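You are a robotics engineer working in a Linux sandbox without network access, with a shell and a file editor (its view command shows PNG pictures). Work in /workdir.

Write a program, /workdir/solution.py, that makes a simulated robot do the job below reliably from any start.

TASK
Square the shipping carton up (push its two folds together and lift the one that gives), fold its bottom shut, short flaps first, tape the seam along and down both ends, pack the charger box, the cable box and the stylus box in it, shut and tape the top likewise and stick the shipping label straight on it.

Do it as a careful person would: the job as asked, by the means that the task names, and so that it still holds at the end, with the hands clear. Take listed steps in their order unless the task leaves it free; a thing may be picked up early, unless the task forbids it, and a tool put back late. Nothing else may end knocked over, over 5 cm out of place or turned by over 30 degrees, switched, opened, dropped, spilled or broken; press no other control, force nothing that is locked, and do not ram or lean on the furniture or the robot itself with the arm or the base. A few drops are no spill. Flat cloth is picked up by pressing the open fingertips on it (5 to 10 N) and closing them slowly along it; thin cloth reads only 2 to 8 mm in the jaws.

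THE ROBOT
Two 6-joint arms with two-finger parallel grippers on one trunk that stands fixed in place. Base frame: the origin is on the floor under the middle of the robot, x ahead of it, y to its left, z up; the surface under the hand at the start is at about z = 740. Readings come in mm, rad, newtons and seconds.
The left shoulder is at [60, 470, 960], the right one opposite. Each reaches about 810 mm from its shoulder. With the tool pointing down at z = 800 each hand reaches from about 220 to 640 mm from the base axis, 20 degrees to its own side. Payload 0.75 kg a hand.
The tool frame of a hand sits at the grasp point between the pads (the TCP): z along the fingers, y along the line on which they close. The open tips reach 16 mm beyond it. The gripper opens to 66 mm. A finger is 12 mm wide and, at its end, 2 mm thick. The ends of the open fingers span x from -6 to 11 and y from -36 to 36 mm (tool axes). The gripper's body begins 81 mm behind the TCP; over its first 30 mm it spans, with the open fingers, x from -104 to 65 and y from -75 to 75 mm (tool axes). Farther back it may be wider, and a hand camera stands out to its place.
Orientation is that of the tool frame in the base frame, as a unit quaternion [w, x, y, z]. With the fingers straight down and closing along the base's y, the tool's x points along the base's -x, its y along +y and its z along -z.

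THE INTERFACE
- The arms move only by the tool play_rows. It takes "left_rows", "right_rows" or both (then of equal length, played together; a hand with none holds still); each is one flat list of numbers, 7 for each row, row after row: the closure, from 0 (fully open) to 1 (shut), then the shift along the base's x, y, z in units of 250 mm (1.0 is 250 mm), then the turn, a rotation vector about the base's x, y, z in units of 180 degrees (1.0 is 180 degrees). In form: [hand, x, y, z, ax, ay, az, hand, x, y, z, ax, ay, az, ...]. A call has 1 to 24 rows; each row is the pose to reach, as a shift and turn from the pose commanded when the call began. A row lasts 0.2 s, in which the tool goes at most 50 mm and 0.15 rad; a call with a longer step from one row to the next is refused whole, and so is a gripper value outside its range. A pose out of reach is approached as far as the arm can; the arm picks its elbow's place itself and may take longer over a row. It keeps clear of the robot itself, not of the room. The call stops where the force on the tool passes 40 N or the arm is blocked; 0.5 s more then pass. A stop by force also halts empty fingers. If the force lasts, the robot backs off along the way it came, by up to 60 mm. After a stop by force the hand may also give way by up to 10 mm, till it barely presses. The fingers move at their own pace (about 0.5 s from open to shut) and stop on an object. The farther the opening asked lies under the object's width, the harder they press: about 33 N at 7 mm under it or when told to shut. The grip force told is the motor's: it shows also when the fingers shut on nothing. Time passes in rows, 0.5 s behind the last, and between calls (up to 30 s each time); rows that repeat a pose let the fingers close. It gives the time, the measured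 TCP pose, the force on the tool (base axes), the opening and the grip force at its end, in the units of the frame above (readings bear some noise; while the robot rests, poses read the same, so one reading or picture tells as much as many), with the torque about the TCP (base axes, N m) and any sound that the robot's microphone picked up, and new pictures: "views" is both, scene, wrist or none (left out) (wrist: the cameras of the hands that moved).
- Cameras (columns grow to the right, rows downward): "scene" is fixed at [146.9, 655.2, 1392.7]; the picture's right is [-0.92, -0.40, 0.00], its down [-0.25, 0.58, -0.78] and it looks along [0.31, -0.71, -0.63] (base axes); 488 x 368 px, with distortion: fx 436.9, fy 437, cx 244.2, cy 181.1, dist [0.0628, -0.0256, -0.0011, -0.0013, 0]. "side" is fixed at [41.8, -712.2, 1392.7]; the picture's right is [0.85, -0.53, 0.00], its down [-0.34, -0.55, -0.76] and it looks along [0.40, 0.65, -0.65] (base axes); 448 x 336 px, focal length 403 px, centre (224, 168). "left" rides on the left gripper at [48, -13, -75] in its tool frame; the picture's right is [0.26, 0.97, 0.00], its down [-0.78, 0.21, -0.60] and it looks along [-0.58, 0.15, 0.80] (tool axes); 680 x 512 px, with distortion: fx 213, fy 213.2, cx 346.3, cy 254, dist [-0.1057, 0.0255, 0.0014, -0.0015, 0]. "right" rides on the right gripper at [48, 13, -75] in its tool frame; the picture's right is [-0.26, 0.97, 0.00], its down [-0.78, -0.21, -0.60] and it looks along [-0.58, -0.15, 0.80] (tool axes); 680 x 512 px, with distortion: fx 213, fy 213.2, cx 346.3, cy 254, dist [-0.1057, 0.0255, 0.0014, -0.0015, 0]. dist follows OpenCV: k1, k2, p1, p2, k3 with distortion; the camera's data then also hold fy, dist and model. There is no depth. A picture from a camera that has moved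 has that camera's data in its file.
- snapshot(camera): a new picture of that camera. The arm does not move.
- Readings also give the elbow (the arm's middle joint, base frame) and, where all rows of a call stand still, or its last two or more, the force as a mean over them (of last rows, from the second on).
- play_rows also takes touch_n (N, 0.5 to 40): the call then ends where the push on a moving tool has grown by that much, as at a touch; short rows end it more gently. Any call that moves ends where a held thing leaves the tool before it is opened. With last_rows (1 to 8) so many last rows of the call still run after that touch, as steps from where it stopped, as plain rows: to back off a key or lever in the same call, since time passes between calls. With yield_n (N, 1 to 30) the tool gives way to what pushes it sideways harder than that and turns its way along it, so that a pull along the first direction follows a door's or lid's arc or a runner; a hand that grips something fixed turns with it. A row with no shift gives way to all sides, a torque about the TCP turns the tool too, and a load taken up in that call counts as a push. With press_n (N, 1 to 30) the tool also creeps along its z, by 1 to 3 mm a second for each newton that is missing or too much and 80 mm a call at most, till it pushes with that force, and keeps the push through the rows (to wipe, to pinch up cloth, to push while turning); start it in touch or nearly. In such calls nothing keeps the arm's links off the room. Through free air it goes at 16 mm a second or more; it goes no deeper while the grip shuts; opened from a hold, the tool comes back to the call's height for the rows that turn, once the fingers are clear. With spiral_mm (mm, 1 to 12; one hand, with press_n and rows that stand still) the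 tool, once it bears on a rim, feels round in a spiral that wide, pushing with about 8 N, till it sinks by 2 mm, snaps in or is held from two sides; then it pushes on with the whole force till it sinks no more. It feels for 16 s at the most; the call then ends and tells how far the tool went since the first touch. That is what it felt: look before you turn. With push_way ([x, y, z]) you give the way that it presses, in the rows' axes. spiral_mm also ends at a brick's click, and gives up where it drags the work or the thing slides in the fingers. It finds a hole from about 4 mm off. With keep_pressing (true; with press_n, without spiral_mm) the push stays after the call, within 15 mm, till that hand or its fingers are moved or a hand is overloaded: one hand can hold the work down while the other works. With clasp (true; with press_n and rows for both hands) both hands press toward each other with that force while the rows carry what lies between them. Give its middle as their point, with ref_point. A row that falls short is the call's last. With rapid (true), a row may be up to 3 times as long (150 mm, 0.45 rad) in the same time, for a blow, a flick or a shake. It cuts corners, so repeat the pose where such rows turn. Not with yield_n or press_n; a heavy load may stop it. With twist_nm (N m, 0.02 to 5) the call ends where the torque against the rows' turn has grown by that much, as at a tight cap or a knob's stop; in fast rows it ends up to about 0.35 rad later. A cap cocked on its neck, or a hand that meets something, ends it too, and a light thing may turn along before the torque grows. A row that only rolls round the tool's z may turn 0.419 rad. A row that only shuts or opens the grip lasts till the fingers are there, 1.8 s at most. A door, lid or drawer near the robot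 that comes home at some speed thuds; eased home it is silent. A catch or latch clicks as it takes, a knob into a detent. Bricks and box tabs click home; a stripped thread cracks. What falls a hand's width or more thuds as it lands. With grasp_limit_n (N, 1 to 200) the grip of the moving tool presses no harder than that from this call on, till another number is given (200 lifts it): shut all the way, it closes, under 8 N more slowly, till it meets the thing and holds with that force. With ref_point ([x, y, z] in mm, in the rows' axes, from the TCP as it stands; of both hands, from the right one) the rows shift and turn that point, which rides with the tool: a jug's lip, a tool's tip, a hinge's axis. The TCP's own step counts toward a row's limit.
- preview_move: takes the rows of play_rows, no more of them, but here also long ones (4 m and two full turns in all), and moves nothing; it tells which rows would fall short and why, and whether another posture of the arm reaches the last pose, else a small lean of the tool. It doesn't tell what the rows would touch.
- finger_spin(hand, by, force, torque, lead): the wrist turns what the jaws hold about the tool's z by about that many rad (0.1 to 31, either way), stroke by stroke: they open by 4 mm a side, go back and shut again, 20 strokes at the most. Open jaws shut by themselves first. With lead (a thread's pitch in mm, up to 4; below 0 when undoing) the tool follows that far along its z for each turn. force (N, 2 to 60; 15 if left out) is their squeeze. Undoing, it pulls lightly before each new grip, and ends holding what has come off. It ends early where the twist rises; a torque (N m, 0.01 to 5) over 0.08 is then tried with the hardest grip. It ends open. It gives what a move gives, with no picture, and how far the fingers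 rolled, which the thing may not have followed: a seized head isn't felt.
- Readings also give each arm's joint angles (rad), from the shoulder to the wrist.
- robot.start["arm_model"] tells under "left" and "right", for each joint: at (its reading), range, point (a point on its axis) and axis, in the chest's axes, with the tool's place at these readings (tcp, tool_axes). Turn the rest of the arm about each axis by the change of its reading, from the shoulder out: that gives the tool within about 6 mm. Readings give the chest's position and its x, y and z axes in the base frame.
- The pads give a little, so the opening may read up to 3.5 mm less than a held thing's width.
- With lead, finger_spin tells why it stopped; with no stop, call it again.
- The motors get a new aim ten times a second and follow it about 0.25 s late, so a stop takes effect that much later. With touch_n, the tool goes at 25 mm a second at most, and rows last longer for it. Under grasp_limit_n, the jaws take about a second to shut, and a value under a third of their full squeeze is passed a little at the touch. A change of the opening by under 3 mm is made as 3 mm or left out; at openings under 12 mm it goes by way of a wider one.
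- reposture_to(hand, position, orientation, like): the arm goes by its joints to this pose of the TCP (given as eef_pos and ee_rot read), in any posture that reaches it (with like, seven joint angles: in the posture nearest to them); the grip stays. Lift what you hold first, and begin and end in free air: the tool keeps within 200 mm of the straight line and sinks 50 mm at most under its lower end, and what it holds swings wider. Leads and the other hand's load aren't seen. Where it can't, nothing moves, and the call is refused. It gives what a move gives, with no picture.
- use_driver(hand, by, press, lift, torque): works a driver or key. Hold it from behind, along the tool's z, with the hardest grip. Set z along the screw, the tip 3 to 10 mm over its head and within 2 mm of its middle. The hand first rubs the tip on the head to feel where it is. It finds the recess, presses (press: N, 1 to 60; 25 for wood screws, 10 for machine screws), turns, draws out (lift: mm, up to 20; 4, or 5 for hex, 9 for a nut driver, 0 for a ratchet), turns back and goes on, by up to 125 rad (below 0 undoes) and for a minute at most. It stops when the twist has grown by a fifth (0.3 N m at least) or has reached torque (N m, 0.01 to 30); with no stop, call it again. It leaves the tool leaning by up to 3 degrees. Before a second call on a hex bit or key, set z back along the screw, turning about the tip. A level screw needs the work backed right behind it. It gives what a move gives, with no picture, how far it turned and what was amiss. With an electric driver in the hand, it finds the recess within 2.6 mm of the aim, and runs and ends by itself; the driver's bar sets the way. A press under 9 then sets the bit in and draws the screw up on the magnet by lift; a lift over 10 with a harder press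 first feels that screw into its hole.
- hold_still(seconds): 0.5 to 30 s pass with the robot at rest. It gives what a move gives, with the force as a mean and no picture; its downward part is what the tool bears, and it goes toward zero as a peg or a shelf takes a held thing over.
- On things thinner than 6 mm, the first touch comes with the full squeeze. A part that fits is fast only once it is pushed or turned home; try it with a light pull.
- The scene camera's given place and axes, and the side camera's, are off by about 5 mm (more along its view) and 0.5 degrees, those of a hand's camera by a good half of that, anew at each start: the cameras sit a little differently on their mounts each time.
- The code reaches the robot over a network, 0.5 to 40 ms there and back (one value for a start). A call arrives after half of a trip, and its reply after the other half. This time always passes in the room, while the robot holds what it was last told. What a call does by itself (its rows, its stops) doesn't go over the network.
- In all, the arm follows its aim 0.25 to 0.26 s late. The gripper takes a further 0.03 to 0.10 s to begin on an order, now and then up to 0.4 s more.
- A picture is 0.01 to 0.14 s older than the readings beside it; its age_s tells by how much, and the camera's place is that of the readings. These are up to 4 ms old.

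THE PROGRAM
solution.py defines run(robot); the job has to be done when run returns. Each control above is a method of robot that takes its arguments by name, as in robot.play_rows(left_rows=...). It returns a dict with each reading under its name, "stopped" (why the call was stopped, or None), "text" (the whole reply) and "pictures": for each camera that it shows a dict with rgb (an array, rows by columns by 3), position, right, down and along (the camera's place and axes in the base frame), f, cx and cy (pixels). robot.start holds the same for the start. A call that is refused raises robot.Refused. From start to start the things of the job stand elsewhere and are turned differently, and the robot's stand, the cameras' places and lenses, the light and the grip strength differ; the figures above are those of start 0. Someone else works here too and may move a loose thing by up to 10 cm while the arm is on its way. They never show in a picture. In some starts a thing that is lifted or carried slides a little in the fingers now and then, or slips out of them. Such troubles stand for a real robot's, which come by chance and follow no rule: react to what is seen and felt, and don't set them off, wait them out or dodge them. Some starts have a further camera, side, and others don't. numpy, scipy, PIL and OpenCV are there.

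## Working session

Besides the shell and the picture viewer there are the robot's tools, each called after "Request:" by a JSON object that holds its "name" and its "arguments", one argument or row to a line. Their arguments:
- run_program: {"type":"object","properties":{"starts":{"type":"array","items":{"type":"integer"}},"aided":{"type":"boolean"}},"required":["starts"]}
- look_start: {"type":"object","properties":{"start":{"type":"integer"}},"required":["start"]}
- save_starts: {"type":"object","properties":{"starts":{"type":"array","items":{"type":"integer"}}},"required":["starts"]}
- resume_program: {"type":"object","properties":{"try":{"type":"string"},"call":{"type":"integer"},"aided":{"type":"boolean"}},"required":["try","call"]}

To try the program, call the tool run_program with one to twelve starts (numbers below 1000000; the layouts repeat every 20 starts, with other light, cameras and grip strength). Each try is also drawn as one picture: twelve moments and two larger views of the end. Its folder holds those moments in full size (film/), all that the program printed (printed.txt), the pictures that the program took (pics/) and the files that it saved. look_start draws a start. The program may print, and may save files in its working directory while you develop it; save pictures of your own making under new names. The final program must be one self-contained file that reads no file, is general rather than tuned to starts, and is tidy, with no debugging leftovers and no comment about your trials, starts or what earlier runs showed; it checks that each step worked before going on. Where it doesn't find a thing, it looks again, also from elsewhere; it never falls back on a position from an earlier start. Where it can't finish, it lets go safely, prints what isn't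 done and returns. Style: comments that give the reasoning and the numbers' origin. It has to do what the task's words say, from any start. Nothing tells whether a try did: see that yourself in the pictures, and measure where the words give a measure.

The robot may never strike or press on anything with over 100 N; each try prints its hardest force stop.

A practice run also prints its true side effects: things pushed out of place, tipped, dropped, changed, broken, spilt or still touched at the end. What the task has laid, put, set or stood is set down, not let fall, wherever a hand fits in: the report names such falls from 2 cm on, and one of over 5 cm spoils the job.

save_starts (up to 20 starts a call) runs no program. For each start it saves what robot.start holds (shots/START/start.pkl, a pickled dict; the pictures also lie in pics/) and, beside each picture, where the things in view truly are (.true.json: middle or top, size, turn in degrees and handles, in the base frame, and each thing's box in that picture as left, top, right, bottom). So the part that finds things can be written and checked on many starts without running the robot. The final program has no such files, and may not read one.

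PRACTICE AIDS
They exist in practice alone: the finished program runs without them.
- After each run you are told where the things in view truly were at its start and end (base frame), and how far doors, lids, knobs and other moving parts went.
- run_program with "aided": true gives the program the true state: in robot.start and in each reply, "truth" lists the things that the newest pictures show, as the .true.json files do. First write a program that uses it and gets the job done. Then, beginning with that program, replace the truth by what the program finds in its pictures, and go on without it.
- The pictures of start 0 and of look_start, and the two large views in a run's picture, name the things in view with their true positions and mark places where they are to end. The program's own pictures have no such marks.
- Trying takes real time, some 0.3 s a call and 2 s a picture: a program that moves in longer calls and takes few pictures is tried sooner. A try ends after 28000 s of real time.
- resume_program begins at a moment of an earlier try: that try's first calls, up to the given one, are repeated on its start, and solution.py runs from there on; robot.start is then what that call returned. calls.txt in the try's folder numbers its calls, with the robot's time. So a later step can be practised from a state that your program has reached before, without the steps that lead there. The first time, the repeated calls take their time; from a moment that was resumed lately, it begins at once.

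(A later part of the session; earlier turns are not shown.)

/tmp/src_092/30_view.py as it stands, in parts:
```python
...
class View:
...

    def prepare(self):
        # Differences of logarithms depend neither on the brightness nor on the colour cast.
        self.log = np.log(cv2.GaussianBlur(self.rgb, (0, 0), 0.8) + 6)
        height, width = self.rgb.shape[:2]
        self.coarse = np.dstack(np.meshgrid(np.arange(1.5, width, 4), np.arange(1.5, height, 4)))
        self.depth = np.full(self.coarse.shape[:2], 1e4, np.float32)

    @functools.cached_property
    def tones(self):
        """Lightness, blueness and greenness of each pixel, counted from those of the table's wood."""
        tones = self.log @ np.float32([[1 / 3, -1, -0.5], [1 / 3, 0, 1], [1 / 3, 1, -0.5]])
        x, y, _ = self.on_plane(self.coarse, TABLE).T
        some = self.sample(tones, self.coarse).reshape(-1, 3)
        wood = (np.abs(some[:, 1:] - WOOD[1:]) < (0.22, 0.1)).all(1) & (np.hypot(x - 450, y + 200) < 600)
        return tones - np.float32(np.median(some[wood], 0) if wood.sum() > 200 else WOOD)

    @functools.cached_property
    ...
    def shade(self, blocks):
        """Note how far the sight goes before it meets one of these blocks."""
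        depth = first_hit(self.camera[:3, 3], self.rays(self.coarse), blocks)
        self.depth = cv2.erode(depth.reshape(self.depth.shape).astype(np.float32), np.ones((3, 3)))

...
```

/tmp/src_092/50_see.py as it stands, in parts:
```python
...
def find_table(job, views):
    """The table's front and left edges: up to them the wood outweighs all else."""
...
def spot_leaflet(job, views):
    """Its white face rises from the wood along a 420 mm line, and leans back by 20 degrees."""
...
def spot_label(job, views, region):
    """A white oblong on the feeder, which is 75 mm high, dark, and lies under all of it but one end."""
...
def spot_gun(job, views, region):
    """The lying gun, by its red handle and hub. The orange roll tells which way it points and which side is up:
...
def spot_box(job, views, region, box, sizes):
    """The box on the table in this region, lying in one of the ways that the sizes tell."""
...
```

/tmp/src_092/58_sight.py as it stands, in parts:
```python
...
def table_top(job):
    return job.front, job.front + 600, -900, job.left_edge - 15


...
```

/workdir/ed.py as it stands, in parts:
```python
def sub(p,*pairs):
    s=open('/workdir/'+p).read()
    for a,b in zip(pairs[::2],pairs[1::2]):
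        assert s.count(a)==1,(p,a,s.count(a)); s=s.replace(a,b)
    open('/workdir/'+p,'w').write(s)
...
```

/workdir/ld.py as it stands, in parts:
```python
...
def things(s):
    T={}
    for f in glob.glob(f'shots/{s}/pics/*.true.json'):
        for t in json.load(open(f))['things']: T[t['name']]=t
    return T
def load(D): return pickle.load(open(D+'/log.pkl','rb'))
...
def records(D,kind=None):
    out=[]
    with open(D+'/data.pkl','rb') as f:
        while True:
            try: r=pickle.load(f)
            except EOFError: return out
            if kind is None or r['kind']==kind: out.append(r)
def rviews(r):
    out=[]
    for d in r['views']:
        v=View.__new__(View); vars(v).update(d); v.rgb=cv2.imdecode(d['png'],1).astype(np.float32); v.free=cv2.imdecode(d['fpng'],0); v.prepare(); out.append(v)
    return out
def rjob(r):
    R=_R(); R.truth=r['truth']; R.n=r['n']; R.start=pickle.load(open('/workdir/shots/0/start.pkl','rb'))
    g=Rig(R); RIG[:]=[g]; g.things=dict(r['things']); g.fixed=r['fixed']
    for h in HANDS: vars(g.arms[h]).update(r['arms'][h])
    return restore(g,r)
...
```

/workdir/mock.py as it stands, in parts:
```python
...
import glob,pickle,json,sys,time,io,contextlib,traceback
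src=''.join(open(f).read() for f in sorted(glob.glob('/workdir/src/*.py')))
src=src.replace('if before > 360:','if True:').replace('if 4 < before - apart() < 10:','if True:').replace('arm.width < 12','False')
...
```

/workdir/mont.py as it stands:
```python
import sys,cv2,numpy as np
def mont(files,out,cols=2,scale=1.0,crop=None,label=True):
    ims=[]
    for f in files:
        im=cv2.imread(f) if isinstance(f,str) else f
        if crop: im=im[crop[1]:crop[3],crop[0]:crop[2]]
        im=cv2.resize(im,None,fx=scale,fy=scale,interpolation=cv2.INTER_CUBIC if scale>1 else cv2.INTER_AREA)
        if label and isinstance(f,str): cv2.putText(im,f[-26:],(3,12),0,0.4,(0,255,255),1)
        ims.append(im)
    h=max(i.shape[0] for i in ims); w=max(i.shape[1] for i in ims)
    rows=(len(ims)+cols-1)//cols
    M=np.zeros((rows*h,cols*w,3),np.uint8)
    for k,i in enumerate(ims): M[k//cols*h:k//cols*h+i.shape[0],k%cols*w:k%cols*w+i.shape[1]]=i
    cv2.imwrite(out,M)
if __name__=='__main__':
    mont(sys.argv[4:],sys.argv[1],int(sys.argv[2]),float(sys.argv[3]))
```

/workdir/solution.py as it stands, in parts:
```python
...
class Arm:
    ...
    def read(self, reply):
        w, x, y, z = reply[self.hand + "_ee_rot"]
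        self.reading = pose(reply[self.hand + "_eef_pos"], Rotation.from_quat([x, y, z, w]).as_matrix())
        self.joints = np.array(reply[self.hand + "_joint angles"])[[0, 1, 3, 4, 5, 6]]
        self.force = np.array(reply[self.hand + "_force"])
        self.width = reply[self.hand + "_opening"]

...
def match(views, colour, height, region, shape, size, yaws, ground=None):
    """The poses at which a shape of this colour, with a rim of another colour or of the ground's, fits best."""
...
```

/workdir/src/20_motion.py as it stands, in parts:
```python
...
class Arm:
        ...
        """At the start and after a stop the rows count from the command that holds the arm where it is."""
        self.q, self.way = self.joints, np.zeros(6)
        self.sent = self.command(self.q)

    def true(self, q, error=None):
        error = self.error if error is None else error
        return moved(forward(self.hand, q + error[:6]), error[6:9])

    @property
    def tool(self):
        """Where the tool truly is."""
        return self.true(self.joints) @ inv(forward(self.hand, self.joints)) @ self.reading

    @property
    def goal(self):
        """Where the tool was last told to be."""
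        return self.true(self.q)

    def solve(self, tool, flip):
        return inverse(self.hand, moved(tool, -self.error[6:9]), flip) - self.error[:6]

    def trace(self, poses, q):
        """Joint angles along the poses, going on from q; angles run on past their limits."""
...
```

```bash
cd /workdir; ls -d runs/092*; for D in runs/092*; do echo $D $(ls $D | tr '\n' ' ' | cut -c1-200); done; ./ot runs/092_start21 runs/092_start29 runs/092_start32 runs/092_start34; grep -h "label \|held label" runs/092_start{21,29,32,34}/out.txt | grep -v "share\|way" | cut -c1-170; free -m; df -h /workdir | tail -1
```

```text
runs/092_start20
runs/092_start21
runs/092_start22
runs/092_start23
runs/092_start24
runs/092_start26
runs/092_start29
runs/092_start30
runs/092_start32
runs/092_start34
runs/092_start20 out.txt pics printed.txt solution.py
runs/092_start21 calls.txt data.pkl film film.png log.pkl out.txt pics printed.txt solution.py state_1000.pkl state_1003.pkl state_139.pkl state_157.pkl state_253.pkl state_431.pkl state_482.pkl state_498.pkl state_66
runs/092_start22 out.txt pics printed.txt solution.py
runs/092_start23 out.txt pics printed.txt solution.py
runs/092_start24 out.txt pics printed.txt solution.py
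runs/092_start26 out.txt pics printed.txt solution.py
runs/092_start29 calls.txt data.pkl film film.png log.pkl out.txt pics printed.txt solution.py state_178.pkl state_200.pkl state_277.pkl state_457.pkl state_507.pkl state_522.pkl state_651.pkl state_67.pkl state_723.p
runs/092_start30 out.txt pics printed.txt solution.py
runs/092_start32 calls.txt data.pkl film film.png log.pkl out.txt pics printed.txt solution.py state_1033.pkl state_1036.pkl state_208.pkl state_225.pkl state_314.pkl state_491.pkl state_543.pkl state_558.pkl state_65
runs/092_start34 calls.txt data.pkl film film.png log.pkl out.txt pics printed.txt solution.py state_1002.pkl state_138.pkl state_154.pkl state_254.pkl state_432.pkl state_486.pkl state_500.pkl state_690.pkl state_71.
#### runs/092_start21
[4 gaps [-165..165] n34] [4 gaps [65..165] n12] [4 gaps [-165..-65] n11] [4 gaps [-165..-65] n11] [4 gaps []..[] n0] 8:  #721 STOP stopped in row 1 (right hand): the held thing left the tool; the commanded pose is now the measured one
[9 gaps [-145..145] n30] [9 gaps [45..145] n12] [9 gaps [-165..-45] n13] [9 gaps [-145..-45] n11] [9 gaps []..[] n0] 
#### runs/092_start29
1:  #160 STOP stopped in row 3 (right hand): the force on the tool passed its limit at 46 N (the readings are from after the stop); the commanded pose is now the measured on
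[4 gaps [-165..165] n34] [4 gaps [45..165] n14] [4 gaps [-165..-45] n13] [4 gaps [-165..-45] n13] [4 gaps []..[] n0] 8:  #674 STOP stopped in row 1 (right hand): the held thing left the tool; the commanded pose is now the measured one
[9 gaps [-145..145] n30] [9 gaps [45..145] n12] [9 gaps [-165..-45] n13] [9 gaps [-145..-45] n11] [9 gaps []..[] n0] 
#### runs/092_start32
[4 gaps [-165..165] n34] [4 gaps [45..165] n14] [4 gaps [-165..165] n18] [4 gaps [-165..-45] n13] [4 gaps []..[] n0] 8:  #734 STOP stopped in row 1 (right hand): the held thing left the tool; the commanded pose is now the measured one
[9 gaps [-145..145] n30] [9 gaps [65..145] n10] [9 gaps [-145..165] n14] [9 gaps [-145..-65] n9] [9 gaps []..[] n0] 
#### runs/092_start34
3:  #200 STOP stopped in row 1 (right hand): the held thing left the tool; the commanded pose is now the measured one
3:  #217 STOP stopped in row 1 (right hand): the held thing left the tool; the commanded pose is now the measured one
[4 gaps [-165..165] n34] [4 gaps [45..165] n14] [4 gaps [-165..-45] n13] [4 gaps [-165..-45] n13] [4 gaps []..[] n0] 8:  #731 STOP stopped in row 1 (right hand): the held thing left the tool; the commanded pose is now the measured one
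[9 gaps [-145..155] n31] [9 gaps [65..155] n11] [9 gaps [-165..-65] n11] [9 gaps [-145..-65] n8] [9 gaps []..[] n0] 
#952 sight_label err -6 0 0.3
#957 sight_label err -12 -1 0.1
#972 sight_held_label 
#975 laid e [-0. -0.  0.] label [-34.  -0.  11.] yaw -181.0 tilt 3 [-1. 21.] [ 399. -212.]
#980 pinned e [ 0. -1. -0.] label [-35.   0.  11.] yaw -181.0 tilt 5 [-1. 21.] [ 399. -213.]
#982 off e [-2.  1. -2.] label [-35.   2.   2.] yaw -181.0 tilt 5 [-1.  4.] [ 400. -212.]
#994 pressed e [ 0. -3. -0.] label [-34.   2.   1.] yaw -181.0 tilt 0 [-1.  0.] [ 404. -205.]
   label (array([-33.9,   1.8]), np.float64(-0.34383526396851494))
#915 sight_label err 0 -7 -0.1
#918 sight_label err -4 -5 -0.3
#932 sight_held_label 
#937 laid e [ 1. -2.  0.] label [-34.  -2.  11.] yaw -180.0 tilt 5 [-1. 22.] [ 383. -215.]
#943 pinned e [ 2. -3.  1.] label [-34.  -1.  11.] yaw -179.0 tilt 8 [-1. 22.] [ 384. -215.]
#945 off e [-1. -2. -1.] label [-34.   1.   2.] yaw -180.0 tilt 5 [-1.  5.] [ 384. -214.]
#960 pressed e [-1.  2. 27.] label [-34.   0.   0.] yaw -180.0 tilt 0 [-1.  0.] [ 387. -208.]
   label (array([-33.2,   0.3]), np.float64(0.02183539462961903))
#988 sight_label err 3 -6 -0.7
#992 sight_label err -10 -6 -0.9
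#1001 sight_held_label 
#1006 laid e [ 0. -1.  3.] label [-33.  -1.  13.] yaw -180.0 tilt 10 [ 0. 25.] [ 376. -212.]
#1011 pinned e [ 1. -2.  3.] label [-32.  -1.  13.] yaw -180.0 tilt 13 [ 0. 25.] [ 377. -213.]
#1013 off e [ 1. -1.  2.] label [-32.   2.   4.] yaw -180.0 tilt 6 [-1.  6.] [ 377. -212.]
#1027 pressed e [-0.  1. 27.] label [-33.   2.   1.] yaw -180.0 tilt 0 [-1.  0.] [ 378. -211.]
   label (array([-31.6,   1.6]), np.float64(-0.3260013153422392))
#947 sight_label err -1 1 -0.1
#954 sight_label err -2 0 -0.1
#967 sight_held_label 
#971 laid e [3. 0. 1.] label [-31.   0.  11.] yaw -179.0 tilt 5 [-1. 22.] [ 369. -219.]
#976 pinned e [ 4.  0. -0.] label [-31.   0.  11.] yaw -179.0 tilt 7 [-1. 21.] [ 369. -219.]
#978 off e [ 2.  1. -1.] label [-30.   2.   1.] yaw -180.0 tilt 5 [-1.  3.] [ 370. -218.]
#993 pressed e [ 1. -1. -1.] label [-30.   3.   1.] yaw -179.0 tilt 0 [-1.  0.] [ 374. -211.]
   label (array([-29.5,   1.8]), np.float64(1.1371272169260465))
               total        used        free      shared  buff/cache   available
Mem:            3984         308        3738          13         122        3675
Swap:              0           0           0
/dev/vda        252G  8.5G   73G  11% /
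```

View /workdir/runs/092_start21/film.png

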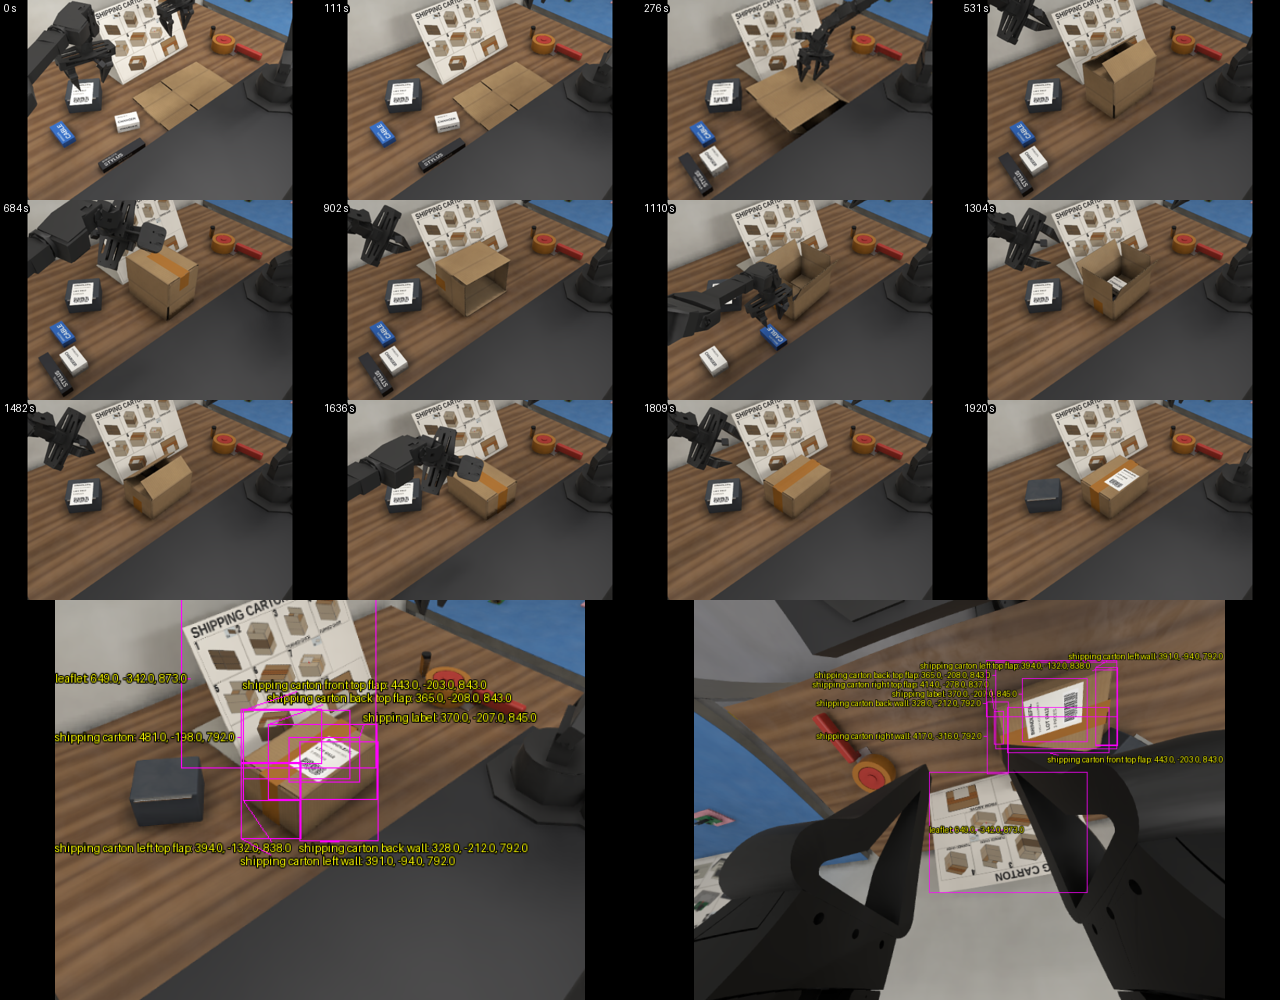

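```bash
cd /workdir && for s in 20 22 23 24 26 30; do D=runs/092_start$s; echo $s $(wc -c < $D/out.txt) $(wc -c < $D/printed.txt) $(ls $D/pics | wc -l) $(ls $D/pics | tail -1) $(stat -c %y $D/pics/$(ls $D/pics | tail -1) | cut -c12-19); head -c 300 $D/printed.txt; done; dmesg 2>/dev/null | tail -5; cat /sys/fs/cgroup/memory.events 2>/dev/null; cat /sys/fs/cgroup/memory.peak 2>/dev/null; grep -h "cpu" runs/092_start21/out.txt | cut -c1-40 | tr '\n' ';'
```

```text
20 0 0 58 090_side.png 00:00:00
22 0 0 58 083_side.png 00:00:00
23 0 0 58 092_side.png 00:00:00
24 0 0 58 089_side.png 00:00:00
26 0 0 58 081_side.png 00:00:00
30 0 0 58 090_side.png 00:00:00
   cpu 20 t 142 saved at 66;   cpu 66 t 286 saved at 139;   cpu 1 t 326 saved at 157;   cpu 5 t 530 saved at 253;   cpu 10 t 837 saved at 431;   cpu 3 t 941 saved at 482;   cpu 1 t 981 saved at 498;   cpu 16 t 1304 saved at 679;   cpu 5 t 1482 saved at 758;   cpu 12 t 1806 saved at 944;   cpu 5 t 1907 saved at 1000;   cpu 0 t 1920 saved at 1003;
```

```bash
cd /workdir && for s in 20 22 23; do ls runs/092_start$s/pics | grep png | sed 's/.png//' | tr '\n' ' '; echo; done; ls runs/092_start21/pics | grep png | head -40 | sed 's/.png//' | tr '\n' ' '; ls runs/092_start21/pics | wc -l
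```

```text
000_left 000_right 000_scene 000_side 003_right 006_right 010_right 016_right 019_right 023_right 029_right 033_right 037_left 041_left 046_left 052_left 057_left 061_left 064_left 068_scene 069_side 071_right 073_right 076_right 081_left 083_left 085_left 089_scene 090_side 
000_left 000_right 000_scene 000_side 004_right 006_right 010_right 016_right 021_right 025_right 030_right 032_right 038_left 041_left 043_left 047_left 050_left 053_left 057_left 061_scene 062_side 064_right 066_right 069_right 074_left 076_left 078_left 082_scene 083_side 
000_left 000_right 000_scene 000_side 004_right 006_right 010_right 016_right 022_right 026_right 030_right 034_right 038_left 041_left 046_left 053_left 057_left 063_left 067_left 070_scene 071_side 073_right 075_right 078_right 083_left 085_left 087_left 091_scene 092_side 
000_left 000_right 000_scene 000_side 004_right 006_right 010_right 016_right 022_right 025_right 029_right 032_right 036_left 041_left 046_left 048_left 051_left 053_left 058_left 062_scene 063_side 065_right 067_right 070_right 075_left 077_left 079_left 083_scene 084_side 088_left 093_left 1002_left 1017_right 1032_left 1033_right 1034_scene 1035_side 1042_left 1043_right 1044_scene 540
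```

```bash
cd /workdir && grep -n "\.log\b\|\.rgb\b" src/*.py | cut -c1-170; cat > /tmp/mem.py <<'E'
import sys,resource,time; sys.path.insert(0,'/workdir')
from ld import *
def m(t): print(t,resource.getrusage(0).ru_maxrss//1024,'MB %.1fs'%time.process_time())
m('import')
r=records('runs/092_start21','survey')[0]; job=rjob(r); m('records'); V=rviews(r); m('views %d'%len(V))
job.rig.things["unknown"]=[]; shade(job,V); m('shade'); find_table(job,V); m('table'); spot_leaflet(job,V); m('leaflet'); spot_label(job,V,table_top(job)); m('label'); spot_gun(job,V,table_top(job)); m('gun')
for b in job.boxes.values(): spot_box(job,V,table_top(job),b,[b.size]); m('box')
E
python3 /tmp/mem.py
```

```text
src/30_view.py:18:        self.rgb = np.asarray(picture["rgb"], np.float32)
src/30_view.py:25:        self.free = np.ones(self.rgb.shape[:2], np.uint8)
src/30_view.py:29:        self.log = np.log(cv2.GaussianBlur(self.rgb, (0, 0), 0.8) + 6)
src/30_view.py:30:        height, width = self.rgb.shape[:2]
src/30_view.py:37:        tones = self.log @ np.float32([[1 / 3, -1, -0.5], [1 / 3, 0, 1], [1 / 3, 1, -0.5]])
src/40_calibrate.py:22:    return 2 * view.log[..., 1] - view.log[..., 0]
src/56_see_held.py:30:    d, share = fit(view.rgb / 100, handle + 2 * plate, [d + vec(x, 0, 0, 0, 0, 0) for x in (0, -3, 3)], (6, 6, 4, 3, 2, 1, 0.7, 0.7))
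import 93 MB 0.8s
records 112 MB 0.9s
views 25 314 MB 1.2s
shade 315 MB 1.6s
table 491 MB 3.1s
leaflet 504 MB 3.7s
   label share 0.60
label 515 MB 4.9s
   gun share 0.56
gun 515 MB 9.0s
   stylus box share 0.48
box 515 MB 10.9s
   cable box share 0.80
box 515 MB 13.0s
   charger box share 0.77
box 515 MB 14.8s
```

```bash
cd /workdir && python3 - <<'E'
from ed import *
sub('src/30_view.py','self.rgb = np.asarray(picture["rgb"], np.float32)','self.rgb = np.asarray(picture["rgb"], np.uint8)',
'''        # Differences of logarithms depend neither on the brightness nor on the colour cast.
        self.log = np.log(cv2.GaussianBlur(self.rgb, (0, 0), 0.8) + 6)
''','','''    @functools.cached_property
    def tones(self):''','''    @property
    def log(self):
        """Differences of logarithms depend neither on the brightness nor on the colour cast."""
        return np.log(cv2.GaussianBlur(np.float32(self.rgb), (0, 0), 0.8) + 6)

    @functools.cached_property
    def tones(self):''')
sub('src/40_calibrate.py','return 2 * view.log[..., 1] - view.log[..., 0]','return view.log @ np.float32((-1, 2, 0))')
sub('src/56_see_held.py','view.rgb / 100','view.rgb / np.float32(100)')
sub('ld.py',"cv2.imdecode(d['png'],1).astype(np.float32)","cv2.imdecode(d['png'],1)")
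E
python3 /tmp/mem.py | tail -3; python3 -c "
import pickle; s=pickle.load(open('shots/0/start.pkl','rb')); print(s['pictures']['left']['rgb'].dtype)"; sed -n '/^== 1 /,/^== 2/p' runs/092_start29/out.txt | tail -32 | cut -c1-210
```

```text
box 353 MB 14.3s
   charger box share 0.77
box 353 MB 16.3s
uint8
   cable box share 0.86
#103 sight_box err -0 -3 -0.1 (96, 45, 24)
   cable box share 0.86
#107 sight_box err -0 -4 0.0 (96, 45, 24)
   flat share 0.90
#121 sight_flat err -3 -4 -0.2
   flat [ 333.  -317.8] -6.2
   approach right 0 of 1 gap 26 [ 0.7  0.7  1.3 -0.   1.1  0.8]
   flat share 0.91
#132 sight_flat err -2 -5 -0.3
   flat [ 332.1 -324.5] -9.3
   approach right 1 of 4 gap 70 [ 0.5  0.1  2.3  0.   0.7 -0.9]
  #143 SLID shipping carton [347.0, -246.0, 742.0] -99.0 -> [346.0, -263.0, 742.0] -97.0 since 142
   flat share 0.92
#150 sight_flat err -3 -5 -0.2
   flat [ 331.7 -345.9] -7.2
   approach left 10 of 16 gap 11 [ 1.1  0.9  1.1  0.   0.4 -1.8]
   approach right 0 of 2 gap 5 [-0.5  0.1  2.3  0.5  1.  -0.8]
  #160 STOP stopped in row 3 (right hand): the force on the tool passed its limit at 46 N (the readings are from after the stop); the commanded pose is now the measured one
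   ready [   5.2 -202.6   18.2]
#160  l[ 349 -152  752] e[0 0 0] F[  4 -10  -2] w0 r[ 318 -527  788] e[0 0 0] F[-4  2 11] w65 C [ 344 -269  742] y-97 t0 wall 2,2 b:0,0,0,0? t:0,0,0?,0
   pushed [  -0.7 -188.1    5. ] up 0.0 apart 372.2 inward 12
#163  l[ 352 -155  751] e[6 2 5] F[-12  31  17] w0 r[ 314 -511  774] e[ -2 -13  -7] F[  5 -25  -1] w66 C [ 345 -271  744] y-97 t1 wall 2,2 b:0,0,0?,0 t:0,0,0?,0
   lifted [   0.3 -176.5   62.4] apart 365.9 inward 5
#165 23 l[ 352 -156  751] e[6 2 5] F[-10  27  15] w0 r[ 316 -502  834] e[-1 -7 -1] F[-2 -6 -6] w66 C [ 345 -271  744] y-97 t1 wall 24,24 b:0,0,0,0 t:0,0,0?,0
#166 82 l[ 352 -155  751] e[5 2 5] F[ 7 -9  0] w0 r[ 333 -387  929] e[ 2 -2  4] F[10 -6  7] w65 C [ 346 -274  745] y-96 t2 wall 88,88 b:0,0,0,0 t:0,0,0?,0
#167 free l[ 350 -130  752] e[ 1  4 -5] F[  9 -16  -8] w0 r[ 338 -336  920] e[ 0 -2 -1] F[ 0 -4 -6] w66 C [ 343 -287  749] y-96 t4 wall 114,114 b:0,0,0,0 t:0,0,0?,0
#171 134 l[ 311  375 1110] e[-1  5 -6] F[ 5 -3 -1] w0 r[ 349 -252  879] e[2 1 2] F[-8 -7 10] w66 C [ 350 -267  742] y-97 t0 wall 135,135 b:1,0,0,0 t:0?,0,0,0
   carton share 0.80
#178 sight_carton [ 342. -289.  818.] y-8 err [-4 -5  0  0  0  0] skew -7 (-7) [-1  1  6  3] ([0 1 6 0])
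   cpu 11 t 410 saved at 178
== 2 standing it up
```

```bash
cd /workdir && cat > clean.py <<'E'
"build the production file from src/ without the logging"
import glob,re,ast,sys
s=''.join(open(f).read() for f in sorted(glob.glob('/workdir/src/*.py')))
DBG=r'''(?:print\(['"]   |print\('site'|print\(len\(views\)|st\(|cs\(|watch_gun\(|watch_label\()'''
out=[]
for l in s.split('\n'):
    if re.match(r'\s*'+DBG,l): continue
    out.append(re.sub(r'; '+DBG+'.*$','',l))
s='\n'.join(out).lstrip('\n'); ast.parse(s)
open(sys.argv[1] if len(sys.argv)>1 else '/workdir/solution.py','w').write(s)
print(len(out),'lines; prints:',[l.strip()[:60] for l in out if 'print(' in l],'long:',sum(len(l)>130 for l in out))
E
python3 clean.py /tmp/clean.py; python3 -m pyflakes /tmp/clean.py 2>&1 | head; ./go 12
```

```text
2555 lines; prints: ['print("Trouble with %s: %s." % (name, trouble))', 'print("Not done: " + ", ".join(name for name, _ in STEPS[k:-', 'print("The carton is packed, taped and labelled.")'] long: 8
python3.13: No module named pyflakes
```

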